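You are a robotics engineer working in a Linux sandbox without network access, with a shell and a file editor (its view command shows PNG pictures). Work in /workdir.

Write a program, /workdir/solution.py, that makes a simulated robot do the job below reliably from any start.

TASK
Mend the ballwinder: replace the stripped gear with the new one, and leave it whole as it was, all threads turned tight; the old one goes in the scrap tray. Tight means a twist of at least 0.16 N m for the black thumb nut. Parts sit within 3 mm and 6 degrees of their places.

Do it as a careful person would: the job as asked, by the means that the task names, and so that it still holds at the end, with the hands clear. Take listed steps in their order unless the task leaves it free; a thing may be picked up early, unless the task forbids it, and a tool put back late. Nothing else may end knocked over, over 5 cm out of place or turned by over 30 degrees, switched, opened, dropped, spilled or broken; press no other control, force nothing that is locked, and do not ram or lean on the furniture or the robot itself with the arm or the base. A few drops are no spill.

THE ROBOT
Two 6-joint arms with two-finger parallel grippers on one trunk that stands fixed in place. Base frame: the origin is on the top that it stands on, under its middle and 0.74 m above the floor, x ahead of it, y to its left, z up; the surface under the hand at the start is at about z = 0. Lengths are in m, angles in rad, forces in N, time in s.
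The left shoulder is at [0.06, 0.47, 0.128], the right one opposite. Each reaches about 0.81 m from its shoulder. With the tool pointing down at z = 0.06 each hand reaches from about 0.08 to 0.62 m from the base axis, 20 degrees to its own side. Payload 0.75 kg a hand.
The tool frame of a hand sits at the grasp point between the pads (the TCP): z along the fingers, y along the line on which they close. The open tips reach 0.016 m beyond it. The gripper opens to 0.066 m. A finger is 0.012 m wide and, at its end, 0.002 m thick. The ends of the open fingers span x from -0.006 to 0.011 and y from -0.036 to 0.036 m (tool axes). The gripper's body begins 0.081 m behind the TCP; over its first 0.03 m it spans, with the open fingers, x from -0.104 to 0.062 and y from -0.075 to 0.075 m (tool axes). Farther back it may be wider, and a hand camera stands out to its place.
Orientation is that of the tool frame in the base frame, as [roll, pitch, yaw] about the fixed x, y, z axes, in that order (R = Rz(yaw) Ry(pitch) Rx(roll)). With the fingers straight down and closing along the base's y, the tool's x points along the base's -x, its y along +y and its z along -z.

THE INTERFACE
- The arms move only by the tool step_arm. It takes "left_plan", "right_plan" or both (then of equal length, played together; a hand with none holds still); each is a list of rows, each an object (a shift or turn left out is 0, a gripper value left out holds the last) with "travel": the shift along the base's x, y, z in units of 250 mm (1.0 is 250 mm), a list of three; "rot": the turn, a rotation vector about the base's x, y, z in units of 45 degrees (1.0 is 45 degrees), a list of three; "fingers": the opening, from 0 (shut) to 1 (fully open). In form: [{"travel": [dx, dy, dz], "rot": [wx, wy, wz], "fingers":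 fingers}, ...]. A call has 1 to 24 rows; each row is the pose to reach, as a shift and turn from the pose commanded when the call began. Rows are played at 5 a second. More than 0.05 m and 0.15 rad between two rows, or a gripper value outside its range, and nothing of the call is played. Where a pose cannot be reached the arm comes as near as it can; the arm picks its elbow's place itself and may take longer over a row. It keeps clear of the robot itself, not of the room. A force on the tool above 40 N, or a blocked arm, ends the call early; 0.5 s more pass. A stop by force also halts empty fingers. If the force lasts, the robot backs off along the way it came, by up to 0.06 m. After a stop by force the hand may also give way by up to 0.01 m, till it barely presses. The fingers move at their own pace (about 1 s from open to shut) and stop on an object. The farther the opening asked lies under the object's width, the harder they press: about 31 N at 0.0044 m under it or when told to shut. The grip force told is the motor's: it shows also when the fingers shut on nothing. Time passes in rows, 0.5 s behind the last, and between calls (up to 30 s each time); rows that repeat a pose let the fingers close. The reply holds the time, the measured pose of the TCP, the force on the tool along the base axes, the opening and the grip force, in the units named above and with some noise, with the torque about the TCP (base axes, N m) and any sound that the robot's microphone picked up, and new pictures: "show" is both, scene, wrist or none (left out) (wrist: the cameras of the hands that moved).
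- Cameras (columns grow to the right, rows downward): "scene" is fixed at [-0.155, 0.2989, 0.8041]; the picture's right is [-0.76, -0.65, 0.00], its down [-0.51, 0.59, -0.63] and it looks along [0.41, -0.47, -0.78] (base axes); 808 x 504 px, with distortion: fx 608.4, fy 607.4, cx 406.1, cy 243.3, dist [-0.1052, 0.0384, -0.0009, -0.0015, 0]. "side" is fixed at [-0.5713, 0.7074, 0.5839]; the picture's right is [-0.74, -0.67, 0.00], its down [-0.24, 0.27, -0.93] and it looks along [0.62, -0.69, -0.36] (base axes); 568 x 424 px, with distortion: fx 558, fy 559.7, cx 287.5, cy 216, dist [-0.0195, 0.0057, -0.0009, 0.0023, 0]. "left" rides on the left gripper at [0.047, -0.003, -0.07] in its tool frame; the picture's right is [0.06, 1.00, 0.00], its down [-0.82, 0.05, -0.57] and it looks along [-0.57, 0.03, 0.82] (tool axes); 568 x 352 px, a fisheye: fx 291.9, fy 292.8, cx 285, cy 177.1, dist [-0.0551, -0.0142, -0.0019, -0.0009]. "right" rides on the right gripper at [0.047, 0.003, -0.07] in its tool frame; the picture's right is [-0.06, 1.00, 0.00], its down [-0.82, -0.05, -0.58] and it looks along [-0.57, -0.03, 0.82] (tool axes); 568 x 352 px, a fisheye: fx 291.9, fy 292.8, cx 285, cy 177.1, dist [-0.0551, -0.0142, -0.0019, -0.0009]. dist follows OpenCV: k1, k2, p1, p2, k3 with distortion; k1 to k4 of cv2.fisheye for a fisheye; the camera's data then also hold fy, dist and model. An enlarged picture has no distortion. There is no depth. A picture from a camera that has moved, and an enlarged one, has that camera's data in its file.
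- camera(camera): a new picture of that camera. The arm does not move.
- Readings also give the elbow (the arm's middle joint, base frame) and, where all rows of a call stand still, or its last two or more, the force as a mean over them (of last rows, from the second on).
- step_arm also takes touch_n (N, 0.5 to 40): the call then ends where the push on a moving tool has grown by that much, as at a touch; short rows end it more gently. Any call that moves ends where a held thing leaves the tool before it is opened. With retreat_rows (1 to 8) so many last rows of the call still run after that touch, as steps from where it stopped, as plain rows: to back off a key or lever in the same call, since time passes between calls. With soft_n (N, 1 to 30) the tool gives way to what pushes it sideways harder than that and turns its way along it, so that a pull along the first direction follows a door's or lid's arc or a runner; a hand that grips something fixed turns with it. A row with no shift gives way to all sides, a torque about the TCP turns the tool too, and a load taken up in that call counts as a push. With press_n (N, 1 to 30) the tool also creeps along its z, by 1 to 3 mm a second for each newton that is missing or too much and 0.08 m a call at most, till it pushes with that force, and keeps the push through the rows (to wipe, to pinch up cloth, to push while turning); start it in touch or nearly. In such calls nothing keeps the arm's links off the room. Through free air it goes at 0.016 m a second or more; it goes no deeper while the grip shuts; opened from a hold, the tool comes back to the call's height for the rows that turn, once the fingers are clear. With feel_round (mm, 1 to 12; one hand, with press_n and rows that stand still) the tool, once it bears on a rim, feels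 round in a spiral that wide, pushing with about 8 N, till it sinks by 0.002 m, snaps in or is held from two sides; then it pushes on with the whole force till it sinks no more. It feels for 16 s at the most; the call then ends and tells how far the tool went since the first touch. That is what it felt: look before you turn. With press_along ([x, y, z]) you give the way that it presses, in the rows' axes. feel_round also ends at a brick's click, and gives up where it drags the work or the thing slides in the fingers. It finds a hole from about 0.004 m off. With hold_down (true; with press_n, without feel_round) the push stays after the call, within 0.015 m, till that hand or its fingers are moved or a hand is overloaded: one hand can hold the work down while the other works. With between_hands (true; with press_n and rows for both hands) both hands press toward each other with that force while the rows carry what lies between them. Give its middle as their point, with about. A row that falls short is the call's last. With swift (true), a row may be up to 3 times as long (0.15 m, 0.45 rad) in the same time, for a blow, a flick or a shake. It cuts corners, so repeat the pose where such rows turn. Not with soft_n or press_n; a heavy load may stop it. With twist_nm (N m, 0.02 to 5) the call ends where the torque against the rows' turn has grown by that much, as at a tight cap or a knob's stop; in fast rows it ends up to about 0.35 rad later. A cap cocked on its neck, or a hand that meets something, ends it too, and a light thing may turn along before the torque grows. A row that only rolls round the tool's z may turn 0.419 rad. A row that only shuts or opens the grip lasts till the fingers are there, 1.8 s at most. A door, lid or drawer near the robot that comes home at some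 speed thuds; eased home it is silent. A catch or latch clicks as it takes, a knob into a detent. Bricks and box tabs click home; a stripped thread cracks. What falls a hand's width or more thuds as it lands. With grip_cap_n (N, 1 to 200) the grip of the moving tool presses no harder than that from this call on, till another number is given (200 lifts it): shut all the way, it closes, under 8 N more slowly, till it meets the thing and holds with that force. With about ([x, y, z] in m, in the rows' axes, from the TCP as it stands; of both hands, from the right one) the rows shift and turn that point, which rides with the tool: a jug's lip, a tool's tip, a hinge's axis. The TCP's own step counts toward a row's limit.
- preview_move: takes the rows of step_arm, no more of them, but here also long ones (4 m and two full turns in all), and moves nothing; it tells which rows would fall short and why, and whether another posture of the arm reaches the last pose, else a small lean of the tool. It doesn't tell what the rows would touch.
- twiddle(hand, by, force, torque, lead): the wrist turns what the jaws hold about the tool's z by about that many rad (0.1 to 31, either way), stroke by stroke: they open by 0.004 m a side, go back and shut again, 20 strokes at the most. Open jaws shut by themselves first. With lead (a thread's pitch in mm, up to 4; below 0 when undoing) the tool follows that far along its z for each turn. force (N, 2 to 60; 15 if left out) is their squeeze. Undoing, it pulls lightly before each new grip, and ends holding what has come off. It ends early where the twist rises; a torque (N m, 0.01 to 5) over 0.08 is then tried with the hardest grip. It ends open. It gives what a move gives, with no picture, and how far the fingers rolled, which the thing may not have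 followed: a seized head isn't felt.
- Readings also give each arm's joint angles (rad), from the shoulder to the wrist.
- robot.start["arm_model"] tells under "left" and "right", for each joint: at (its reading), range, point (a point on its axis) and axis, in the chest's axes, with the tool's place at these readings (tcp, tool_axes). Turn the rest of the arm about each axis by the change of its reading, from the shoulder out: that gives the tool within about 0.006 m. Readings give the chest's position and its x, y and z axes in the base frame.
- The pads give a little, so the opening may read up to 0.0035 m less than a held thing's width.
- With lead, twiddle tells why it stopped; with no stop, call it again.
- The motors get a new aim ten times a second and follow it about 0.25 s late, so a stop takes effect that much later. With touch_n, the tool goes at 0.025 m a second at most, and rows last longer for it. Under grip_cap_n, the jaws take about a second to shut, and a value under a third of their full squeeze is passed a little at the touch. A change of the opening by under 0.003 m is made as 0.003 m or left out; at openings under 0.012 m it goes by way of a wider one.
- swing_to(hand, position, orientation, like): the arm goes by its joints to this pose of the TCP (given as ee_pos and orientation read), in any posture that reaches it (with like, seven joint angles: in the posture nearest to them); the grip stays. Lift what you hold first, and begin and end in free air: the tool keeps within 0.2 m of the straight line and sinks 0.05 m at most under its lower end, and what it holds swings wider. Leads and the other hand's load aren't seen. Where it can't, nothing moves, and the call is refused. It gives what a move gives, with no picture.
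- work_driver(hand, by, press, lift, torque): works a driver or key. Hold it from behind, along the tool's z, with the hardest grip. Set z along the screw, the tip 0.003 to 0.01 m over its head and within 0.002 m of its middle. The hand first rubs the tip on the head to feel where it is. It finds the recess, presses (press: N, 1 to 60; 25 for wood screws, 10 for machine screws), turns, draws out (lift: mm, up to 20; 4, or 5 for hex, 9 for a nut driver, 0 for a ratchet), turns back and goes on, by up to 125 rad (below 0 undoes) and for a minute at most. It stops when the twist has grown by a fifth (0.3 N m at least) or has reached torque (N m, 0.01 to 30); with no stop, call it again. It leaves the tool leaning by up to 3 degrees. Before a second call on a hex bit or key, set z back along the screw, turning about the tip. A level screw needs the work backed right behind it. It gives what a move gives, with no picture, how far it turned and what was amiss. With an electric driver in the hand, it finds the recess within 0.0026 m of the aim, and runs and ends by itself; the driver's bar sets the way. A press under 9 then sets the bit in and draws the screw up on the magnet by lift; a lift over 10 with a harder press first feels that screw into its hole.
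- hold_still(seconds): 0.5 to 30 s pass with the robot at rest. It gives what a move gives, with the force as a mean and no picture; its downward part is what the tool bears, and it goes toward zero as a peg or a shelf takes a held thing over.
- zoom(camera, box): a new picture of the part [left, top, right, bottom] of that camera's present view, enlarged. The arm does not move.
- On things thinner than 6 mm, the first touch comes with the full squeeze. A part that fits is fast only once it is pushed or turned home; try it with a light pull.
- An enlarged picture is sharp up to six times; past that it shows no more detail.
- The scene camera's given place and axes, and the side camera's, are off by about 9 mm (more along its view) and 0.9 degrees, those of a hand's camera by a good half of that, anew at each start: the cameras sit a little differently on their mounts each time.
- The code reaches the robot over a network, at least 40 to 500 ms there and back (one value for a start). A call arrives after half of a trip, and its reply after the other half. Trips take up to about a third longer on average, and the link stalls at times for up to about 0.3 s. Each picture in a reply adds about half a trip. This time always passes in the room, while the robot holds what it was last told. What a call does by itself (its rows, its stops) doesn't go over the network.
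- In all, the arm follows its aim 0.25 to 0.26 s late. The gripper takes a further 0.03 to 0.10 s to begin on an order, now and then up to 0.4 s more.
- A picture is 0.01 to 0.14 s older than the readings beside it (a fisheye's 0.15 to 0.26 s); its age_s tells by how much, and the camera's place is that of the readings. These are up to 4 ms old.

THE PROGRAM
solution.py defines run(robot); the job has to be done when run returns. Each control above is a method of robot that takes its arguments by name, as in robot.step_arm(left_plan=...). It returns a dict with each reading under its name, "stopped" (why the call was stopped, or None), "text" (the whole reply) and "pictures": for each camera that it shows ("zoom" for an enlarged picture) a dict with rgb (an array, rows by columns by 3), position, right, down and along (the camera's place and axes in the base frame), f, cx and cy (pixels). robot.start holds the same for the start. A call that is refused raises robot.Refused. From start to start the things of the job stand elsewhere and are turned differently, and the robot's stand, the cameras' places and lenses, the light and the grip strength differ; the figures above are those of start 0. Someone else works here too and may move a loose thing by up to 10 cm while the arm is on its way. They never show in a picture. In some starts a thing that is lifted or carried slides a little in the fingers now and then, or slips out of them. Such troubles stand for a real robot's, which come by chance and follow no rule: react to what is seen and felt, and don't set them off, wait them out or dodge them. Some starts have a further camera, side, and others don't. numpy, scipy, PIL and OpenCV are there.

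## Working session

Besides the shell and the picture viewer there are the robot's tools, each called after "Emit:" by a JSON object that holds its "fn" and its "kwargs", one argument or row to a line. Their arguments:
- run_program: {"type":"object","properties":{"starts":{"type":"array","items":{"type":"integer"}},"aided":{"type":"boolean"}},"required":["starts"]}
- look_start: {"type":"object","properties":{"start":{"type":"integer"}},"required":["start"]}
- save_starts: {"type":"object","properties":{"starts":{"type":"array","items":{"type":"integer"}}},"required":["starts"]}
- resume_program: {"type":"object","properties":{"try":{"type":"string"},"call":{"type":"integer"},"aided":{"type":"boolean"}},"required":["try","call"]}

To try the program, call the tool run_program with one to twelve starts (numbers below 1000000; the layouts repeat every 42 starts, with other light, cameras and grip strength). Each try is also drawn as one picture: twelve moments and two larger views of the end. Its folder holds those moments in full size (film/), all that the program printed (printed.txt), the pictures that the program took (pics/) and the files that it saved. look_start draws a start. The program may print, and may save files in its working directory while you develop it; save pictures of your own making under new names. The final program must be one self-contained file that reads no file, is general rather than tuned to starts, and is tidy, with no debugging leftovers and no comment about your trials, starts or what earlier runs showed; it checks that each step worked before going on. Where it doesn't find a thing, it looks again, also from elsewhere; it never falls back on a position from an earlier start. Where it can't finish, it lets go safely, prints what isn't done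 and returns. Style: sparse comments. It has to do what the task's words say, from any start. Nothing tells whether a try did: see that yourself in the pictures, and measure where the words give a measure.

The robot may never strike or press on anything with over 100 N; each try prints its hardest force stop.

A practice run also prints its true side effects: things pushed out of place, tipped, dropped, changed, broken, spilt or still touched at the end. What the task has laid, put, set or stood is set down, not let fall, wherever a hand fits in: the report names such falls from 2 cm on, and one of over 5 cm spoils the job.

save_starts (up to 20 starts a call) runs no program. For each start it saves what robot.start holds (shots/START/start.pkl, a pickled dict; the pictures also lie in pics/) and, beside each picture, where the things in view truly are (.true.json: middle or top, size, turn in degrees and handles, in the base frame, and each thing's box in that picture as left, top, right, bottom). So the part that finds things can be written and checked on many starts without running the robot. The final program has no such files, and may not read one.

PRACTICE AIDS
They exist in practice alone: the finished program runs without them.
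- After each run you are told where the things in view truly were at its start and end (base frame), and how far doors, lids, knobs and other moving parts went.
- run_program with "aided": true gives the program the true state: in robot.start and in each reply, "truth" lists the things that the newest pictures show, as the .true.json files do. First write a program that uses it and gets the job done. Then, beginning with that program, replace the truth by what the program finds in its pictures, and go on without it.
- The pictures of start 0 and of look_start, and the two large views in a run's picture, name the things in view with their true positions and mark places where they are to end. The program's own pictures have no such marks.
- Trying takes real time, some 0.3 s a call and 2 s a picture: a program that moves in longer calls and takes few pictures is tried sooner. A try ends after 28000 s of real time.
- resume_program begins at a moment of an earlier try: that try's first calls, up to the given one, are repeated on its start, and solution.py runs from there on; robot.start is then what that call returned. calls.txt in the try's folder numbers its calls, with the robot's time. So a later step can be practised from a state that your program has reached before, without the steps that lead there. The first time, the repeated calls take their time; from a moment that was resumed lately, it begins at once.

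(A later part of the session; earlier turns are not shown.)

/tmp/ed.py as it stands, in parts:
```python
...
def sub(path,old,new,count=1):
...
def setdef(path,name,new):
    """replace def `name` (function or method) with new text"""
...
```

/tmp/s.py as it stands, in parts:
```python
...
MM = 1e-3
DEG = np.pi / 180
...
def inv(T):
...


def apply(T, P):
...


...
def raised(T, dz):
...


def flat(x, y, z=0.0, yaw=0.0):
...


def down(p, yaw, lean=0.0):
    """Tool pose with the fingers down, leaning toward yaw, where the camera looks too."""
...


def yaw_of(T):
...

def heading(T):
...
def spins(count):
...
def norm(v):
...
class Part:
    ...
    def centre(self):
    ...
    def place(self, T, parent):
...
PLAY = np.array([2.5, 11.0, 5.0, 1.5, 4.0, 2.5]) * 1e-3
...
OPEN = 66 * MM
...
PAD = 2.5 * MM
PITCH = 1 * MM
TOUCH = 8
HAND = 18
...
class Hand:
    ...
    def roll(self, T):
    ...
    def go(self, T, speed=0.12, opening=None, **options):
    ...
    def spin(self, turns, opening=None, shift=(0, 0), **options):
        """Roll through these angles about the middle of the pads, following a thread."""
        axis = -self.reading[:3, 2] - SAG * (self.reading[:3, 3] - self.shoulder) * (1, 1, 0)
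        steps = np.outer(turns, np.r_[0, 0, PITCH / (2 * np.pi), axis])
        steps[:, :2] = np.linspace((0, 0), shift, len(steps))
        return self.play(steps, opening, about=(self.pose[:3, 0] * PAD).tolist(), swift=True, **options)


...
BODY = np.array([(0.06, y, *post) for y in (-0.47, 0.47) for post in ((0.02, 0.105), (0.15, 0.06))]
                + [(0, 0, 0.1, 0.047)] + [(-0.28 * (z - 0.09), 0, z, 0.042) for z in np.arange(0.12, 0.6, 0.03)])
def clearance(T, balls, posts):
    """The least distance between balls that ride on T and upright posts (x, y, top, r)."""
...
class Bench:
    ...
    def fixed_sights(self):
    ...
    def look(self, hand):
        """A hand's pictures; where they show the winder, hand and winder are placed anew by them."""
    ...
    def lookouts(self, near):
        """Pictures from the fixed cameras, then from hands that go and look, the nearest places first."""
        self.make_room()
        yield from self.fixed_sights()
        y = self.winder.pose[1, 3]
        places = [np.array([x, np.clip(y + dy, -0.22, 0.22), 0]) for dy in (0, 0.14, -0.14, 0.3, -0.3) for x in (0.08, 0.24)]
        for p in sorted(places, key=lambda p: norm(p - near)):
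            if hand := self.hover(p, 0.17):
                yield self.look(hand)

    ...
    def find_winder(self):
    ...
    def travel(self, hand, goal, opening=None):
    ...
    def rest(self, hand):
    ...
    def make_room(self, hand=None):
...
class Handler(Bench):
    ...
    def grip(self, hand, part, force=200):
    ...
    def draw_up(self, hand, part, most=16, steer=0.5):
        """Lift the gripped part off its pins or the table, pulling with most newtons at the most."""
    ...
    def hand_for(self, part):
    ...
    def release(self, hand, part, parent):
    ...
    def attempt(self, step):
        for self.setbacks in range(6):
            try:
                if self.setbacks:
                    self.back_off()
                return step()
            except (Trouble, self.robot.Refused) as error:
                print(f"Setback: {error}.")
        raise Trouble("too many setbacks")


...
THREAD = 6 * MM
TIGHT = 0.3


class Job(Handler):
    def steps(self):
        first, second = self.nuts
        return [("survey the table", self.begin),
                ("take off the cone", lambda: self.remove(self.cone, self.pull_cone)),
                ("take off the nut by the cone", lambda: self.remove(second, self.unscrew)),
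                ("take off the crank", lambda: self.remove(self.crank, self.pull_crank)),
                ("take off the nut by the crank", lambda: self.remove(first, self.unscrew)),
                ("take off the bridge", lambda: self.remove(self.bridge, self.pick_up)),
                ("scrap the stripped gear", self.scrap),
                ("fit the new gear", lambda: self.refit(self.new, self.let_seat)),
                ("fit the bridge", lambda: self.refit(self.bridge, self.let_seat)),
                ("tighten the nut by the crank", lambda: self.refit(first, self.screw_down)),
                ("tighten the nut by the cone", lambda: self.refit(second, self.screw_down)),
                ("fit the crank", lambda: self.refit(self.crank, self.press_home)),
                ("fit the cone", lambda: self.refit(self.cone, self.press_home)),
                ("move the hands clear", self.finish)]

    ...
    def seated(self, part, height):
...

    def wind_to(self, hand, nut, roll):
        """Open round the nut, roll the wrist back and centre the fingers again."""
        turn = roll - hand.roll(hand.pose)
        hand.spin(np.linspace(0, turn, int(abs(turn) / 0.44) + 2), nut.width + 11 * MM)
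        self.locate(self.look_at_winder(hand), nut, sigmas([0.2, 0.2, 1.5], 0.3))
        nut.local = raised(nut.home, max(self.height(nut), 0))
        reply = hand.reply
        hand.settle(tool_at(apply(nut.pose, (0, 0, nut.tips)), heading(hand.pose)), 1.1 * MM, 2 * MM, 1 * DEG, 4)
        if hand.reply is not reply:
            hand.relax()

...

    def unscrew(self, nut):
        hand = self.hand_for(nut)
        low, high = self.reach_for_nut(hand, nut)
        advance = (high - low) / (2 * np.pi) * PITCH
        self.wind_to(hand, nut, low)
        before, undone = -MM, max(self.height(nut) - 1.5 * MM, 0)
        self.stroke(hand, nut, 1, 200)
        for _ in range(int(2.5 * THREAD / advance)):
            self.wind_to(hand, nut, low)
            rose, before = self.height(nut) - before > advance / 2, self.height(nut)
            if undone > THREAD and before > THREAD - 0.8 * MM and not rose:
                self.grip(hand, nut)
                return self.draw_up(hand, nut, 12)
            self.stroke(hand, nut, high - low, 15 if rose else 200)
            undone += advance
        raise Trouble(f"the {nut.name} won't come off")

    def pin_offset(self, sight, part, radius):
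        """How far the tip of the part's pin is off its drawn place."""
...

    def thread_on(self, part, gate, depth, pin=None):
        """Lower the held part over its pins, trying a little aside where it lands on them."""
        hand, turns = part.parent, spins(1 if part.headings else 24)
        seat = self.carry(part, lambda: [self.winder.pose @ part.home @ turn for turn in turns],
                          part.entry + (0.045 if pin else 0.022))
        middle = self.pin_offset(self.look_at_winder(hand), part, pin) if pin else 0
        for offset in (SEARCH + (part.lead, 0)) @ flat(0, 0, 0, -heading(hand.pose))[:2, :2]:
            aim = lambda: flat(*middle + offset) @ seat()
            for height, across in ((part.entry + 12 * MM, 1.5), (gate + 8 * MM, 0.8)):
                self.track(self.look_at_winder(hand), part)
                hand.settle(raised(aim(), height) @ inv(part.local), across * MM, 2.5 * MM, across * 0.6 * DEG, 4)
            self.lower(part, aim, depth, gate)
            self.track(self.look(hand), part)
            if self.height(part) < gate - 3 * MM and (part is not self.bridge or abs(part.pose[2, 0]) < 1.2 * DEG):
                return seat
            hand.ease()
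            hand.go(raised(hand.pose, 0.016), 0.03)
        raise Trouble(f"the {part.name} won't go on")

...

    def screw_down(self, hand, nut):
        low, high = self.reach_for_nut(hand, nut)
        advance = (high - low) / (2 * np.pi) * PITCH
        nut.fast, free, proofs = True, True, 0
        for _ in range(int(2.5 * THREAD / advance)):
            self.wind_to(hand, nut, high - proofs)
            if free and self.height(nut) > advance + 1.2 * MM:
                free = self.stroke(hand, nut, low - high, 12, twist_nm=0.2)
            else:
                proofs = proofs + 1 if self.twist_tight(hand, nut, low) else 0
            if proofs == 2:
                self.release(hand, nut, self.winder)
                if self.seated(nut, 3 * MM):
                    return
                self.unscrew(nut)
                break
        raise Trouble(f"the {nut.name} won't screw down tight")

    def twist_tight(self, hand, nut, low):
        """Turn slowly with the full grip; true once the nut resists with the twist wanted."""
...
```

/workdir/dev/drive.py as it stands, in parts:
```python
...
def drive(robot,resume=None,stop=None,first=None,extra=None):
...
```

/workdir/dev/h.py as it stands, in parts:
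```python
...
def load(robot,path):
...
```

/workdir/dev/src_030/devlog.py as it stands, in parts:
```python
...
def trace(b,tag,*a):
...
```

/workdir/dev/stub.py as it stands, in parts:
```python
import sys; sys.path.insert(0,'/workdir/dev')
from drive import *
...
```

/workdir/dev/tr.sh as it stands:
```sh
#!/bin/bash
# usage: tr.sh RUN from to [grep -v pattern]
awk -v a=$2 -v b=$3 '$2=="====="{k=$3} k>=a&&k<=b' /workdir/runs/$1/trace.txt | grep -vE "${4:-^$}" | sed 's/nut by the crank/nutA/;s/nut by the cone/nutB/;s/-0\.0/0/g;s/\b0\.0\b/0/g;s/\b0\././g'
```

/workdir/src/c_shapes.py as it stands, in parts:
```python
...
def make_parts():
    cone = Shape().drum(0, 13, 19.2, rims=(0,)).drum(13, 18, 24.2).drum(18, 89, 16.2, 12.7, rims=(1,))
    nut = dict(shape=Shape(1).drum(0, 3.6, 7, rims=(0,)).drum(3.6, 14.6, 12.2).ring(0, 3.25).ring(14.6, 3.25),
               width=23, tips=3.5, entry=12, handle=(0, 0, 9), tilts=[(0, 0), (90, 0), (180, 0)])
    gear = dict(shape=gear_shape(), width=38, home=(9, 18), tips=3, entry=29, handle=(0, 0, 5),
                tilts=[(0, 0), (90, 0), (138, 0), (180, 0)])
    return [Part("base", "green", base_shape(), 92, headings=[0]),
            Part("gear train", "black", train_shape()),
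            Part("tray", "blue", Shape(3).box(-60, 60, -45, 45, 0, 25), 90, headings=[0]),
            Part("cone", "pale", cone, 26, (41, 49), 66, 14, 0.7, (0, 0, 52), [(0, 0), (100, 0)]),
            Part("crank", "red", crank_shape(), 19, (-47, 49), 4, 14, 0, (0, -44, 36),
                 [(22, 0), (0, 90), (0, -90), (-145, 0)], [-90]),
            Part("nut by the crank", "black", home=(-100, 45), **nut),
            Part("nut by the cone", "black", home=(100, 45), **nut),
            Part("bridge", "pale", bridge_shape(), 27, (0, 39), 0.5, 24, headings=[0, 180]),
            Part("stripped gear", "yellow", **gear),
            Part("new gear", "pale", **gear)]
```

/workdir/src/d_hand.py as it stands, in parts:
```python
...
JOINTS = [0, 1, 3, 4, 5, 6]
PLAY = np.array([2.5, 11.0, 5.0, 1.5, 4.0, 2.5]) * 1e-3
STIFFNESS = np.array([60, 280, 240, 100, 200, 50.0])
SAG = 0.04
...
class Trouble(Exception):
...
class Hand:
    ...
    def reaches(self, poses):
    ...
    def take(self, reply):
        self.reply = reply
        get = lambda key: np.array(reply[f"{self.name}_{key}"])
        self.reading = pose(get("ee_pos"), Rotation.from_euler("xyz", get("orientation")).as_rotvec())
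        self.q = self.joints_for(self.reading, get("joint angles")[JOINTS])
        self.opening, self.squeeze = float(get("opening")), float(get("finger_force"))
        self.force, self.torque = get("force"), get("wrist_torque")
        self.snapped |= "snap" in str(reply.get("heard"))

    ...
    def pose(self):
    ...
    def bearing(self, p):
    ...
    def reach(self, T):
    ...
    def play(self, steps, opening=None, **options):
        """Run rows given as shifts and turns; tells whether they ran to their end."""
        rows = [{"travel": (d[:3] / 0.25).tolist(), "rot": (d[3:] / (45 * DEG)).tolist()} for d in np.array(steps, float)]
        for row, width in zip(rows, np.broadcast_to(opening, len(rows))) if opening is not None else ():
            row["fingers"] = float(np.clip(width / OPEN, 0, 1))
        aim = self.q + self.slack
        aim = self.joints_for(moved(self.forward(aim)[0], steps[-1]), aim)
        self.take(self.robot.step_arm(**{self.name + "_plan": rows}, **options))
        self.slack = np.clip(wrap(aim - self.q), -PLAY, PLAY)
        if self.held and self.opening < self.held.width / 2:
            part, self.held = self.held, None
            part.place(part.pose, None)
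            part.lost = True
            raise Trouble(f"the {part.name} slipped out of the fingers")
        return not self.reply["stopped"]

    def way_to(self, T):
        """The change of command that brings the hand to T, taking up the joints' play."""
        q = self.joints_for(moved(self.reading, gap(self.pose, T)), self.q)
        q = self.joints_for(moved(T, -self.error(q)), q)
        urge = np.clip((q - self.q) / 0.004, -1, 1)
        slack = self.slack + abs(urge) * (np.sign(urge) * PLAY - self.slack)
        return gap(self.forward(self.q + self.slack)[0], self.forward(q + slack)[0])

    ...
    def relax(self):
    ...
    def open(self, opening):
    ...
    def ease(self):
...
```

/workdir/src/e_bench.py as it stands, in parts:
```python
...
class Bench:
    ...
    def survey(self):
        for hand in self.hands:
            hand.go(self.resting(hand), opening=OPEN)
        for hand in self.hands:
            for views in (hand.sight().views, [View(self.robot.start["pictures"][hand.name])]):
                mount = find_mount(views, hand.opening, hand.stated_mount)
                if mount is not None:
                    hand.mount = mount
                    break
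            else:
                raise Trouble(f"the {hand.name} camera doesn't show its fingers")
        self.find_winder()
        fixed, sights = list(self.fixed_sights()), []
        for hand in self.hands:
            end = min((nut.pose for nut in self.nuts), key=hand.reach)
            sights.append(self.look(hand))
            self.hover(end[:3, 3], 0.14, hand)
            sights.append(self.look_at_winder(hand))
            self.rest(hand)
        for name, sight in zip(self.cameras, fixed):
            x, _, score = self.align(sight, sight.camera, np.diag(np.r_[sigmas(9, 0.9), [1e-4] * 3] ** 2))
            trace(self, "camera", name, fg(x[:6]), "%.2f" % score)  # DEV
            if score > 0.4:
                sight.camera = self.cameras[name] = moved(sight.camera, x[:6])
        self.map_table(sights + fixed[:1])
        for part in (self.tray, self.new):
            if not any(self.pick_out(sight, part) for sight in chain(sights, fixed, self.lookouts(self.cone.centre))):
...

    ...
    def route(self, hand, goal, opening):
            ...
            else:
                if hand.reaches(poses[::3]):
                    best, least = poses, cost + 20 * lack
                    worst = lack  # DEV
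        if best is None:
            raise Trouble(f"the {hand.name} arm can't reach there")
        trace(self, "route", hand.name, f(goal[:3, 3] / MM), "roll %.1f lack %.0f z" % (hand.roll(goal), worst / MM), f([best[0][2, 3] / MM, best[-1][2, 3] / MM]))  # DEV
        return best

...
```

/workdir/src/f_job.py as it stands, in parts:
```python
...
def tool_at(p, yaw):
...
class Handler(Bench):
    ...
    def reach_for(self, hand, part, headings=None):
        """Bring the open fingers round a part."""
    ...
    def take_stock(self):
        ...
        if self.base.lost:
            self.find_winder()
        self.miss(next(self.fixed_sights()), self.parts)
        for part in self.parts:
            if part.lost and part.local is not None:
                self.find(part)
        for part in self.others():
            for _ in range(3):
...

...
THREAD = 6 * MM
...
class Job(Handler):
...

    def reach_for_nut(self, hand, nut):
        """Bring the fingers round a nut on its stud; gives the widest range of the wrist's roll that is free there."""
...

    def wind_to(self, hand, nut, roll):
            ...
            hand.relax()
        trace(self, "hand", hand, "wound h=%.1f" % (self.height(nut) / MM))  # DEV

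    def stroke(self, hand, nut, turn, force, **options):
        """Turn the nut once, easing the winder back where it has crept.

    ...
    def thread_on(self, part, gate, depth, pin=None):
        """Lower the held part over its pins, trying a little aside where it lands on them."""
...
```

```bash
cd /workdir && cat > /tmp/p6.py <<'E'
import sys; sys.path.insert(0,'/workdir/dev')
from ed import *
sub(D,'PLAY = np.array([2.5, 11.0, 5.0, 1.5, 4.0, 2.5]) * 1e-3\n','')
sub(D,'''        self.opening, self.squeeze = float(get("opening")), float(get("finger_force"))
        self.force, self.torque = get("force"), get("wrist_torque")
''','''        self.dead_band = np.array([2.2, 4.2 + 21 * self.reach(self.reading), 4.2, 1.5, 2.8, 2.5]) * 1e-3
        self.opening, self.force, self.torque = float(get("opening")), get("force"), get("wrist_torque")
''')
sub(D,'-PLAY, PLAY)','-self.dead_band, self.dead_band)')
sub(D,'np.sign(urge) * PLAY','np.sign(urge) * self.dead_band')
sub(D,"taking up the joints' play","taking up the joints' dead band")
sub(C,'width=23, tips=3.5','width=23, tips=4.5')
sub(E,'''                if hand.reaches(poses[::3]):
                    best, least = poses, cost + 20 * lack
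                    worst = lack  # DEV
        if best is None:
            raise Trouble(f"the {hand.name} arm can't reach there")
''','''                cost += 20 * lack + 0.5 * (not hand.reaches(poses[:0:-3]))
                if cost < least:
                    best, least = poses, cost
                    worst = lack  # DEV
''')
setdef(E,'resting','''
    def resting(self, hand, aside=0.1):
        side = np.sign(hand.shoulder[1])
        p = (0.14 + aside, side * (0.29 + aside), 0.25)
        return down(p, hand.bearing(p) - 0.19 * side, -0.3)
''')
sub(E,'hand.go(self.resting(hand), opening=OPEN)','hand.go(self.resting(hand, 0), opening=OPEN)')
sub(E,'''        self.find_winder()
        fixed, sights = list(self.fixed_sights()), []
        for hand in self.hands:
            end = min((nut.pose for nut in self.nuts), key=hand.reach)
''','''        self.find_winder()
        fixed, sights = list(self.fixed_sights()), []
        for hand in self.hands:
            end = min((nut.pose for nut in self.nuts), key=hand.reach)
            self.travel(hand, self.resting(hand, 0))
''')
setdef(F,'reach_for_nut','''
    def roll_range(self, hand, nut, now=None):
        """The widest range of the wrist's roll that is free at the nut's stud, holding the roll now if it can."""
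        p = apply(self.winder.pose @ nut.home, (0, 0, nut.tips))
        rolls, balls = np.arange(-2.8, 2.81, 0.1), hand.balls(0.034)[:HAND]
        posts = np.r_[BODY, self.leaflet + (0, 0, 0, 0.015)]
        room = [min(clearance(tool_at(p, hand.bearing(p) + roll), balls, posts), 5 * MM) for roll in rolls]
        now = 0 if now is None else now
        return max((min(room[i:j + 1]) / MM + b - a - 0.01 * abs(a + b) - 3 * abs(now - np.clip(now, a, b)), a, b)
                   for i, a in enumerate(rolls) for j, b in enumerate(rolls) if i + 13 < j < i + 44)[1:]

    def reach_for_nut(self, hand, nut):
        """Bring the fingers round a nut on its stud, setting it there first if they hold it."""
        p = apply(self.winder.pose, nut.home[:3, 3])
        yaw = hand.bearing(p) + np.clip(0, *self.roll_range(hand, nut))
        if hand.held:
            self.thread_on(nut, nut.entry, 0, 2.3, yaw - heading(hand.pose) + yaw_of(nut.pose) - yaw_of(self.winder.pose))
            hand.ease()
            nut.place(raised(self.winder.pose @ nut.home, THREAD), self.winder)
            hand.open(nut.width + 11 * MM)
        else:
            self.make_room(hand)
            self.reach_for(hand, nut, [(yaw - yaw_of(nut.pose)) / DEG])
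        hand.relax()
        self.anchor = pose(nut.centre * max(ELBOW_ROOM / norm(nut.centre[:2]), 1))
''')
E
python3 /tmp/p6.py; grep -n "def unscrew" -A18 src/f_job.py >/dev/null; python3 - <<'E'
import json,glob
for s in (0,25,21,24):
    tr=json.load(open(glob.glob('/workdir/shots/%d/pics/*scene.true.json'%s)[0])); tr=tr if isinstance(tr,list) else tr['things']
    print([t for t in tr if t['name']=='leaflet'])
Y=[]
for s in range(42):
    for p in glob.glob('/workdir/shots/%d/pics/*.true.json'%s):
        tr=json.load(open(p)); tr=tr if isinstance(tr,list) else tr['things']
        Y+=[tuple(t['centre'][:2]) for t in tr if t['name']=='leaflet' and 'centre' in t]
print(sorted(set(Y),key=lambda p:p[1]))
E
```

```text
[{'name': 'leaflet', 'centre': [0.445, 0.062, 0.133], 'size': [0.42, 0.193, 0.265], 'yaw': -74.0, 'tilt': 0, 'foot_top_z': [0.0, 0.265], 'box': [35, 64, 345, 413]}]
[{'name': 'leaflet', 'centre': [0.393, 0.133, 0.133], 'size': [0.42, 0.193, 0.265], 'yaw': -104.0, 'tilt': 0, 'foot_top_z': [0.0, 0.265], 'box': [35, 65, 373, 357]}]
[]
[]
[(0.465, -0.084), (0.463, -0.073), (0.43, -0.038), (0.382, -0.03), (0.446, -0.018), (0.352, -0.018), (0.422, -0.017), (0.394, 0.01), (0.414, 0.013), (0.452, 0.035), (0.445, 0.062), (0.401, 0.071), (0.328, 0.072), (0.367, 0.075), (0.32, 0.082), (0.445, 0.082), (0.405, 0.084), (0.441, 0.085), (0.393, 0.091), (0.42, 0.106), (0.376, 0.111), (0.346, 0.116), (0.36, 0.124), (0.361, 0.127), (0.418, 0.133), (0.393, 0.133), (0.415, 0.137), (0.443, 0.148), (0.395, 0.152), (0.429, 0.156), (0.412, 0.161), (0.413, 0.167), (0.396, 0.176), (0.411, 0.177), (0.333, 0.181)]
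```

```bash
cd /workdir && cat > /tmp/p7.py <<'E'
import sys; sys.path.insert(0,'/workdir/dev')
from ed import *
setdef(E,'resting','''
    def resting(self, hand, aside=True):
        side = np.sign(hand.shoulder[1])
        p = (0.21, 0.38 * side, 0.26) if aside else (0.14, 0.29 * side, 0.25)
        return down(p, hand.bearing(p) - 0.19 * side, -0.3)
''')
sub(E,'self.resting(hand, 0)','self.resting(hand, aside=False)',2)
sub(E,'''            self.travel(hand, self.resting(hand, aside=False))
            sights.append(self.look(hand))
''','')
sub(E,'fixed, sights = list(self.fixed_sights()), []','fixed, sights = list(self.fixed_sights()), [self.look(hand) for hand in self.hands]')
sub(E,'''        self.make_room()
        yield from self.fixed_sights()
''','''        for hand in self.hands:
            if hand.pose[2, 3] < 0.23:
                self.rest(hand)
        yield from self.fixed_sights()
''')
sub(F,'nut, now=None):','nut, now=0.0):')
sub(F,'        now = 0 if now is None else now\n','')
sub(F,'TIGHT = 0.3\n','TIGHT = 0.3\nELBOW_ROOM = 0.115  # from the trunk to a nut, for the hand to turn it freely\n')
sub(F,'''            self.thread_on(nut, nut.entry, 0, 2.3, yaw - heading(hand.pose) + yaw_of(nut.pose) - yaw_of(self.winder.pose))
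''','''            self.thread_on(nut, nut.entry, 0, 2.3, yaw - heading(self.winder.pose @ inv(nut.local)))
''')
sub(F,'def thread_on(self, part, gate, depth, pin=None):','def thread_on(self, part, gate, depth, pin=None, yaw=None):')
sub(F,'hand, turns = part.parent, spins(1 if part.headings else 24)','hand, turns = part.parent, spins(1 if part.headings else 24) if yaw is None else [flat(0, 0, 0, yaw)]')
sub(F,'''    def wind_to(self, hand, nut, roll):
        """Open round the nut, roll the wrist back and centre the fingers again."""
        turn = roll - hand.roll(hand.pose)
''','''    def wind_back(self, hand, nut, way, short=0):
        """Open round the nut, roll the wrist back and centre the fingers again; gives the turn then free that way."""
        free = lambda: np.array(self.roll_range(hand, nut, hand.roll(hand.pose)))[::way] - hand.roll(hand.pose)
        turn = free()[0] + way * short
''')
sub(F,'''(self.height(nut) / MM))  # DEV

    def stroke''','''(self.height(nut) / MM))  # DEV
        return free()[1]

    def stroke''')
setdef(F,'unscrew','''
    def unscrew(self, nut):
        """Undo the nut by its thread's length and till it is seen to rise no more, and lift it off."""
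        hand = self.hand_for(nut)
        self.reach_for_nut(hand, nut)
        self.stroke(hand, nut, min(self.wind_back(hand, nut, 1), 1), 200)
        undone, marks = max(self.height(nut) - 1.5 * MM, 0), []
        while undone < 2.5 * THREAD and len(marks) < 60:
            turn, height = self.wind_back(hand, nut, 1), self.height(nut)
            marks.append((undone, height))
            rose = height - np.interp(undone - 0.68 * MM, *np.transpose(marks), left=-MM) > 0.34 * MM
            if undone > THREAD and height > THREAD - 0.8 * MM and not rose:
                self.grip(hand, nut)
                return self.draw_up(hand, nut, 12)
            self.stroke(hand, nut, turn, 15 if rose else 200)
            undone += turn * LEAD
        raise Trouble(f"the {nut.name} won't come off")
''')
sub(D,'PITCH = 1 * MM','LEAD = 1 * MM / (2 * np.pi)')
sub(D,'PITCH / (2 * np.pi)','LEAD')
setdef(F,'screw_down','''
    def screw_down(self, hand, nut):
        self.reach_for_nut(hand, nut)
        nut.fast, free, proofs, driven = True, True, 0, 0
        while driven < 2.5 * THREAD:
            turn = self.wind_back(hand, nut, -1, 0.8 * proofs)
            driven += max(-turn, 1) * LEAD
            if free and self.height(nut) + turn * LEAD > 1.2 * MM:
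                free = self.stroke(hand, nut, turn, 12, twist_nm=0.2)
            else:
                proofs = proofs + 1 if self.twist_tight(hand, nut, hand.roll(hand.pose) + turn) else 0
            if proofs == 2:
                self.release(hand, nut, self.winder)
                if self.seated(nut, 3 * MM):
                    return
                self.unscrew(nut)
                break
        raise Trouble(f"the {nut.name} won't screw down tight")
''')
sub(F,'for self.setbacks in range(6)','for self.setbacks in range(8)')
E
python3 /tmp/p7.py; python3 dev/build.py /tmp/s.py; cat > solution.py <<'E'
import sys; sys.path.insert(0,'/workdir/dev')
from drive import *
def extra(job):
    nut=job.nuts[0]; h=job.hand_for(nut); job.reach_for_nut(h,nut); job.grip(h,nut); T=h.pose
    for i in range(7):
        h.go(raised(h.pose,3.5*MM)); trace(job,'hand',h,'LIFT')
    job.look(h)
    h.go(T,0.02); h.open(0.04); job.look(h)
def run(robot): drive(robot,stop=4,extra=extra)
E
```

```text
unused globals set()
1753 lines; longest 125
```

Emit:
{"fn": "run_program", "kwargs": {
  "starts": [34,22],
  "aided": true
}}

```text
start 34: the program ran to its end; ended at 452 s after 414 calls; force stops 0; side effects: none; picture: runs/036_start34/film.png
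truly, at the start (base frame, m): large drive gear middle [0.11, -0.147, 0.035], turned 90.0 degrees; spindle pinion middle [0.11, -0.059, 0.035], turned 90.0 degrees; new gear middle [0.239, -0.025, 0.01], turned 119.0 degrees; bridge plate middle [0.11, -0.1, 0.042], turned 90.0 degrees; black thumb nut middle [0.11, -0.2, 0.052], turned 90.0 degrees; black thumb nut middle [0.11, 0.0, 0.052], turned 90.0 degrees; ballwinder crank middle [0.131, -0.147, 0.073], turned 90.0 degrees; winding cone middle [0.11, -0.059, 0.094], turned 90.0 degrees; stripped gear middle [0.11, -0.091, 0.028], turned 90.0 degrees; scrap tray top [0.026, 0.152, 0.004], turned -23.0 degrees
truly, at the end (base frame, m): large drive gear middle [0.11, -0.154, 0.035], turned 91.0 degrees; spindle pinion middle [0.11, -0.066, 0.035], turned 90.0 degrees; new gear middle [0.239, -0.025, 0.01], turned 119.0 degrees; bridge plate middle [0.11, -0.107, 0.042], turned 90.0 degrees; black thumb nut middle [0.11, -0.207, 0.053], turned 94.0 degrees; black thumb nut middle [0.153, 0.172, 0.008], turned 0.0 degrees; ballwinder crank middle [0.079, -0.239, 0.026], turned -178.0 degrees; winding cone middle [0.169, 0.092, 0.045], turned -32.0 degrees; stripped gear middle [0.11, -0.098, 0.028], turned 90.0 degrees; scrap tray top [0.026, 0.152, 0.004], turned -23.0 degrees; ballwinder base middle [0.11, -0.107, 0.029], turned 90.0 degrees; leaflet middle [-0.19, 0.01, 0.133], turned 99.0 degrees; scrap tray middle [0.026, 0.152, 0.013], turned -23.0 degrees
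real 686

start 22: the program ran to its end; ended at 149 s after 145 calls; force stops 0; side effects: wool cone is still touched; picture: runs/036_start22/film.png
truly, at the start (base frame, m): large drive gear middle [0.11, -0.147, 0.035], turned 90.0 degrees; spindle pinion middle [0.11, -0.059, 0.035], turned 90.0 degrees; new gear middle [0.162, 0.06, 0.01], turned 35.0 degrees; bridge plate middle [0.11, -0.1, 0.042], turned 90.0 degrees; black thumb nut middle [0.11, -0.2, 0.052], turned 90.0 degrees; black thumb nut middle [0.11, 0.0, 0.052], turned 90.0 degrees; ballwinder crank middle [0.131, -0.147, 0.073], turned 90.0 degrees; winding cone middle [0.11, -0.059, 0.094], turned 90.0 degrees; stripped gear middle [0.11, -0.091, 0.028], turned 90.0 degrees; scrap tray top [0.209, 0.235, 0.004], turned 73.0 degrees; ballwinder base middle [0.11, -0.1, 0.029], turned 90.0 degrees; scrap tray middle [0.209, 0.235, 0.013], turned 73.0 degrees
truly, at the end (base frame, m): large drive gear middle [0.106, -0.128, 0.037], turned 90.0 degrees; spindle pinion middle [0.107, -0.04, 0.039], turned 94.0 degrees; new gear middle [0.162, 0.06, 0.01], turned 35.0 degrees; bridge plate middle [0.106, -0.081, 0.045], turned 90.0 degrees; black thumb nut middle [0.106, -0.181, 0.053], turned 89.0 degrees; black thumb nut middle [0.107, 0.019, 0.057], turned 90.0 degrees; ballwinder crank middle [0.127, -0.129, 0.074], turned 90.0 degrees; winding cone middle [0.109, -0.041, 0.098], turned 94.0 degrees; stripped gear middle [0.106, -0.072, 0.031], turned 90.0 degrees; scrap tray top [0.209, 0.235, 0.004], turned 73.0 degrees; ballwinder base middle [0.106, -0.081, 0.031], turned 90.0 degrees; leaflet middle [-0.193, -0.06, 0.133], turned 94.0 degrees; scrap tray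 middle [0.209, 0.235, 0.013], turned 73.0 degrees
Setback: the left arm was stopped on its way.
Setback: the left arm was stopped on its way.
Setback: the left arm was stopped on its way.
Setback: the left arm was stopped on its way.
Setback: the left arm was stopped on its way.
Setback: the left arm was stopped on its way.
Setback: the left arm was stopped on its way.
Setback: the left arm was stopped on its way.
FAILED in 1 take off the cone Trouble('too many setbacks')
real 350
```

```bash
cd /workdir && python3 dev/wound.py 036; for s in 34 22; do dev/tr.sh 036_start$s 2 2 'look|locate|shut|wood|sink' | grep -E "wound|drift|up|SET|!!" | sed -E 's/hand wound //; s/ ax.*roll/ roll/; s/ Tz.*//' | paste -sd' ' | sed -E 's/ ([0-9]+ (h=|hand))/\n\1/g' | cut -c1-150; grep -A3 LIFT runs/036_start$s/trace.txt | cut -c1-150; done
```

```text
036_start22
036_start34 | l n=18 rms [0.8 0.5 2.3] zmean -0.2 zmin -3.6 Fy90 6.7
122 h=1.3 l tip [100.0 0 50.2] roll .2 F [-.4 1.1 -1.7] 124 drift [1.9 1.4 0] crept [-6.8 -.9]
131 h=.4 l tip [98.3 -.8 52.3] roll .2 F [-.7 6.7 -1.9] 133 drift [.1 12.3 -1.1] crept [-6.8 -1.0]
142 h=.8 l tip [99.5 -.2 53.0] roll .2 F [-.2 .3 -.2] 144 drift [.6 7.4 .4] crept [-6.5 -1.4]
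153 h=1.0 l tip [101.2 .2 49.1] roll .1 F [.5 -.8 -.2] 155 drift [.4 2.8 .5] crept [-6.5 -1.4]
164 h=1.5 l tip [100.8 .5 46.5] roll .1 F [.6 -3.2 1.6] 166 drift [.3 3.8 0] crept [-6.4 -1.5]
175 h=1.9 l tip [100.0 -.2 52.5] roll .1 F [1.4 -.5 -1.2] 177 drift [.3 6.9 .3] crept [-6.5 -1.4]
186 h=2.3 l tip [100.1 -.3 51.2] roll .1 F [.8 -2.2 .1] 188 drift [.1 6.3 .2] crept [-6.4 -1.5]
197 h=2.7 l tip [100.0 .3 48.4] roll .1 F [-.1 -1.6 .8] 199 drift [.1 5.3 .2] crept [-6.3 -1.5]
205 h=3.2 l tip [99.6 -.5 48.8] roll .1 F [-.7 6.7 .4] 207 drift [.4 7.9 .5] crept [-6.3 -1.5]
214 h=3.6 l tip [101.1 .8 50.8] roll .1 F [.5 -6.0 .8] 216 drift [.1 3.3 .6] crept [-6.3 -1.7]
225 h=4.0 l tip [100.2 .3 53.2] roll .1 F [.9 -3.4 -.4] 227 drift [.1 4.5 .4] crept [-6.3 -1.7]
233 h=4.4 l tip [99.3 -.3 49.3] roll .1 F [0 .6 1.8] 235 drift [.8 7.3 0] crept [-6.3 -1.7]
244 h=5.0 l tip [99.1 1.0 55.6] roll .1 F [-.9 2.1 -1.4] 246 drift [.4 6.4 .5] crept [-6.2 -1.6]
255 h=5.2 l tip [99.8 .3 55.4] roll .1 F [.3 -2.8 -1.6] 257 drift [.2 5.0 .8] crept [-6.3 -1.6]
266 h=5.8 l tip [101.1 .8 52.6] roll .1 F [-.8 1.7 -.5] 268 drift [.6 3.7 .1] crept [-6.3 -1.7]
277 h=6.2 l tip [99.7 .1 52.5] roll .1 F [0 -.3 2.8] 279 drift [.2 4.8 -.1] crept [-6.3 -1.6]
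288 h=6.6 l tip [99.7 -.3 56.6] roll .1 F [.4 -3.3 -.8] 290 drift [0 5.0 0] crept [-6.4 -1.7]
299 h=6.5 l tip [101.1 .5 54.2] roll .1 F [1.2 -7.8 .6]
300 hand up l tip [102.1 .3 53.9] roll .1 F [.2 -4.2 .4]
301 hand up l tip [101.9 .6 58.9] roll .1 F [0 -5.7 -2.2]
302 hand up l tip [103.0 .6 62.3] roll .1 F [.5 -.3 -3.2]
303 hand up l tip [103.6 .7 65.5] roll .1 F [.2 -.6 -3.5]
400 hand LIFT r tip [-102.6 0.8 51.1] ax [-0.2 -0.3] roll -0.0 F [0.2 5.7 -15.0] Tz -0.05 op 23.4
401 hand LIFT r tip [-103.5 0.9 52.3] ax [-0.4 -0.8] roll -0.0 F [-0.3 6.4 -16.5] Tz 0.04 op 23.4
402 hand LIFT r tip [-104.1 1.1 54.5] ax [-0.4 -1.2] roll -0.0 F [0.4 8.6 -17.8] Tz -0.03 op 23.4
403 hand LIFT r tip [-105.2 1.6 57.2] ax [-0.5 -1.2] roll -0.0 F [0.5 7.6 -19.0] Tz -0.03 op 23.4
404 hand LIFT r tip [-105.7 1.8 61.2] ax [-0.5 -1.3] roll -0.0 F [0.1 8.1 -19.2] Tz 0.02 op 23.4
405 hand LIFT r tip [-105.9 1.7 64.8] ax [-0.6 -1.3] roll -0.0 F [1.1 7.2 -18.1] Tz 0.02 op 23.4
406 hand LIFT r tip [-105.9 1.9 68.1] ax [-0.6 -1.3] roll -0.0 F [0.2 5.8 -18.5] Tz -0.07 op 23.4
409 look r [-0.9 0.0 -0.0 -0.0 0.1 -0.2] [0.7 -0.2 0.5] 0.36 0.26
414 look r [-0.4 4.0 0.0 0.0 0.1 -0.1] [0.0 -3.0 0.2] 0.86
```

```bash
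cd /workdir && wc -l src/*.py && cat dev/tr.sh && dev/tr.sh 036_start22 1 1 | head -150
```

```text
   86 src/a_geom.py
  394 src/b_view.py
  157 src/c_shapes.py
  233 src/d_hand.py
   38 src/devlog.py
  372 src/e_bench.py
  538 src/f_job.py
 1818 total
#!/bin/bash
# usage: tr.sh RUN from to [grep -v pattern]
awk -v a=$2 -v b=$3 '$2=="====="{k=$3} k>=a&&k<=b' /workdir/runs/$1/trace.txt | grep -vE "${4:-^$}" | sed 's/nut by the crank/nutA/;s/nut by the cone/nutB/;s/-0\.0/0/g;s/\b0\.0\b/0/g;s/\b0\././g'
33 ===== 1 take off the cone t=33 real=41
34 route right [110.5 -155.1 113.1] roll -2.5 lack 0 z [260.4 113.1]
39 look r [-4.3 -.1 -2.4 -.1 -.2 .6] [.5 -.2 0] .65
42 route left [112.5 -56.1 187.0] roll 2.2 lack 0 z [259.3 187.0]
47 look l [-.6 0 -.9 .2 .4 0] [-.2 -.4 .1] .84
47 locate cone [0 -.7 .4 .3 .3 0] .74 .98 True true-est [1 .3 -.4] tilt 0
52 look l [-.1 -.2 .5 0 .1 0] [0 0 0] .81
52 locate cone [-.3 -.4 .7 -.1 .2 0] .73 .97 True true-est [1.3 .1 -1.2] tilt 0
57 look l [.1 .1 -1.0 0 .1 0] [.1 -.2 0] .74
57 locate cone [.2 .3 -.5 -.1 .1 0] .69 .93 True true-est [.9 .3 -.7] tilt 0
62 hand round l tip [38.9 -.8 118.2] ax [0 -.4] roll 2.2 F [.4 -1.0 2.5] Tz 03 op 46.0
63 hand shut l tip [38.8 -.8 117.7] ax [0 -.4] roll 2.2 F [-.1 1.7 1.9] Tz 02 op 25.5
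67 hand push r tip [-43.6 -.9 73.0] ax [.5 27.8] roll -2.5 F [-.7 -7.9 22.9] Tz .00 op 0
67 hand up l tip [38.8 -.8 117.7] ax [0 -.4] roll 2.2 F [-.1 1.7 1.9] Tz 02 op 25.5
68 hand up l tip [38.2 -.8 118.6] ax [0 0] roll 2.3 F [-.5 9.7 -4.2] Tz 01 op 25.5
69 hand up l tip [37.9 -.9 118.7] ax [-.1 .6] roll 2.3 F [-.6 10.6 -10.0] Tz .01 op 25.5
70 hand up l tip [38.5 -.8 119.0] ax [-.1 1.2] roll 2.3 F [-.1 11.1 -14.0] Tz .00 op 25.3
71 hand up l tip [38.6 -.8 119.0] ax [-.1 1.2] roll 2.3 F [0 5.8 -12.5] Tz .00 op 25.3
72 hand up l tip [39.6 -.5 119.3] ax [0 1.6] roll 2.3 F [-.6 11.5 -15.9] Tz 02 op 25.3
73 hand up l tip [39.9 -.2 119.3] ax [.1 2.1] roll 2.3 F [-.1 11.2 -17.6] Tz 03 op 25.3
74 hand up l tip [40.0 -.3 119.3] ax [.1 2.1] roll 2.3 F [-.6 11.5 -16.6] Tz 01 op 25.3
75 hand up l tip [40.1 -.3 119.4] ax [0 2.8] roll 2.3 F [-.4 12.1 -20.4] Tz .02 op 25.3
76 hand up l tip [39.6 -.3 119.5] ax [-.1 3.5] roll 2.3 F [-.9 14.0 -21.6] Tz .01 op 25.3
77 hand up l tip [39.6 -.5 119.7] ax [-.1 4.1] roll 2.3 F [-.5 14.4 -21.2] Tz .04 op 25.3
78 hand up l tip [38.9 -.5 119.6] ax [-.1 4.6] roll 2.3 F [-.5 15.5 -18.3] Tz 02 op 25.3
79 hand up l tip [38.5 -.5 119.5] ax [-.1 4.7] roll 2.3 F [-1.2 14.4 -16.5] Tz 01 op 25.3
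80 hand up l tip [37.8 -1.0 119.5] ax [-.2 5.4] roll 2.3 F [.2 5.1 -12.7] Tz .01 op 25.3
81 hand up l tip [37.7 -1.0 119.5] ax [-.2 5.4] roll 2.3 F [-.3 5.3 -9.2] Tz .02 op 25.3
82 hand up l tip [37.3 -1.3 119.6] ax [-.2 5.9] roll 2.3 F [-.6 12.5 -13.9] Tz 04 op 25.3
83 hand up l tip [37.0 -1.5 119.6] ax [-.2 6.6] roll 2.3 F [.5 13.9 -11.3] Tz .03 op 25.5
84 hand up l tip [36.6 -1.2 119.4] ax [-.2 6.7] roll 2.3 F [.5 12.6 -7.5] Tz .02 op 25.5
85 hand up l tip [35.8 -1.7 119.5] ax [-.4 7.2] roll 2.3 F [-.3 13.3 -10.1] Tz .01 op 25.5
86 hand up l tip [35.8 -2.2 119.6] ax [-.4 7.8] roll 2.3 F [.3 .2 -2.1] Tz .00 op 25.5
87 hand up l tip [35.9 -2.7 119.5] ax [-.4 8.1] roll 2.3 F [-.8 11.1 -4.0] Tz .01 op 25.5
88 hand up l tip [35.9 -2.8 119.5] ax [-.4 8.0] roll 2.3 F [.5 6.6 -3.8] Tz .00 op 25.5
89 hand up l tip [36.1 -3.1 119.4] ax [-.5 8.4] roll 2.3 F [0 11.0 -9.1] Tz .02 op 25.5
90 hand up l tip [35.6 -3.4 119.5] ax [-.4 9.3] roll 2.3 F [.8 10.1 -8.5] Tz 04 op 25.5
91 hand up l tip [35.6 -3.6 119.3] ax [-.4 9.7] roll 2.3 F [.9 5.2 .5] Tz 03 op 25.5
96 route right [210.0 -380.0 260.0] roll .2 lack 0 z [104.9 260.0]
101 look l [.6 .2 -1.0 -.2 -.1 0] [.3 -1.6 -.1] .76
101 locate cone [-1.7 -13.0 .8 -8.0 -.4 6.0] .63 .89 True true-est [1.1 -.5 -3] tilt 3
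101 place cone [96.0 128.0] -30 42
101 route left [96.6 124.5 122.2] roll .1 lack 0 z [162.2 162.2]
102 !! step_arm left hand out of reach, approached as far as the arm can: row 1 (row 1: the arm is stretched; short by .005 m and 0 rad)
102 SETBACK the left arm was stopped on its way
113 look l [.1 -.1 -.1 -.2 0 0] [-2.7 12.9 0] .22 .85
113 locate cone [.7 1.0 -2.5 -1.2 .3 -4.0] .68 .90 True true-est [.8 0 -1.7] tilt 3
113 place cone [88.0 120.0] -45 43
113 route left [86.8 118.7 124.7] roll -.1 lack 1 z [164.7 164.7]
114 !! step_arm left hand out of reach, approached as far as the arm can: row 1 (row 1: joint 5 at its end (1 is at the shoulder); short by .011 m and 0 rad)
114 SETBACK the left arm was stopped on its way
117 look l [0 0 0 -.1 0 0] [.1 -.1 0] .92
117 locate cone [0 -.8 -.6 -1.1 0 .6] .68 .91 True true-est [.3 .1 -1.3] tilt 3
117 place cone [88.0 120.0] -45 43
117 route left [86.3 119.4 125.3] roll -.1 lack 1 z [165.3 165.3]
118 !! step_arm left hand out of reach, approached as far as the arm can: row 1 (row 1: the arm is stretched; short by .015 m and 0 rad)
118 SETBACK the left arm was stopped on its way
126 look l [0 0 0 -.1 0 0] [0 0 0] .89
126 locate cone [-.1 -2.3 -.4 -1.7 0 2.8] .67 .90 True true-est [.3 .1 -1.1] tilt 2
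126 place cone [88.0 120.0] -45 43
126 route left [86.1 119.8 125.6] roll -.2 lack 0 z [165.6 165.6]
127 !! step_arm left hand out of reach, approached as far as the arm can: row 1 (row 1: joint 5 at its end (1 is at the shoulder); short by .015 m and 0 rad)
127 SETBACK the left arm was stopped on its way
131 look l [.1 -.3 -.1 -.1 0 0] [-.1 .4 -.1] .92
131 locate cone [0 -.5 0 -.4 0 .8] .66 .91 True true-est [-.6 .2 -1.2] tilt 3
131 place cone [96.0 128.0] -30 43
131 route left [94.1 127.4 125.6] roll .1 lack 0 z [165.6 165.6]
132 !! step_arm left hand out of reach, approached as far as the arm can: row 1 (row 1: joint 5 at its end (1 is at the shoulder); short by .01 m and 0 rad)
132 SETBACK the left arm was stopped on its way
136 look l [.1 -1.1 .2 -.2 0 .1] [0 1.1 0] .86
136 locate cone [.4 -1.2 -.4 -.9 -.4 2.4] .64 .90 True true-est [-.9 -0 -1.1] tilt 2
136 place cone [96.0 128.0] -30 43
136 route left [93.9 127.6 125.8] roll 0 lack 0 z [165.8 165.8]
137 !! step_arm left hand out of reach, approached as far as the arm can: row 1 (row 1: joint 5 at its end (1 is at the shoulder); short by .018 m and 0 rad)
137 SETBACK the left arm was stopped on its way
140 look l [0 -.1 .1 0 0 0] [-.1 .3 0] .91
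140 locate cone [0 -.1 0 -.1 0 .1] .66 .90 True true-est [-.7 .1 -1.1] tilt 2
140 place cone [96.0 128.0] 45 39
140 route left [95.8 125.8 125.9] roll 1.3 lack 0 z [165.9 165.9]
141 !! step_arm left hand out of reach, approached as far as the arm can: row 1 (row 1: joint 5 at its end (1 is at the shoulder); short by .017 m and 0 rad)
141 SETBACK the left arm was stopped on its way
144 look l [0 0 0 0 0 0] [0 .1 0] .92
144 locate cone [-.1 -.2 0 -.2 .1 .1] .65 .90 True true-est [-.8 .2 -.3] tilt 3
144 place cone [96.0 128.0] -30 43
144 route left [93.8 127.8 125.9] roll 0 lack 0 z [165.9 165.9]
145 !! step_arm left hand out of reach, approached as far as the arm can: row 1 (row 1: joint 5 at its end (1 is at the shoulder); short by .015 m and 0 rad)
145 SETBACK the left arm was stopped on its way
145 FAILED Traceback (most recent call last):
  File "/workdir/dev/drive.py", line 17, in drive
    trace(job,'=====',i,name,'t=%.0f real=%.0f'%(job.robot.t,time.time()-t0));job.attempt(step)
                                                                              ~~~~~~~~~~~^^^^^^
  File "/workdir/src/f_job.py", line 262, in attempt
    raise Trouble("too many setbacks")
d_hand.Trouble: too many setbacks
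```

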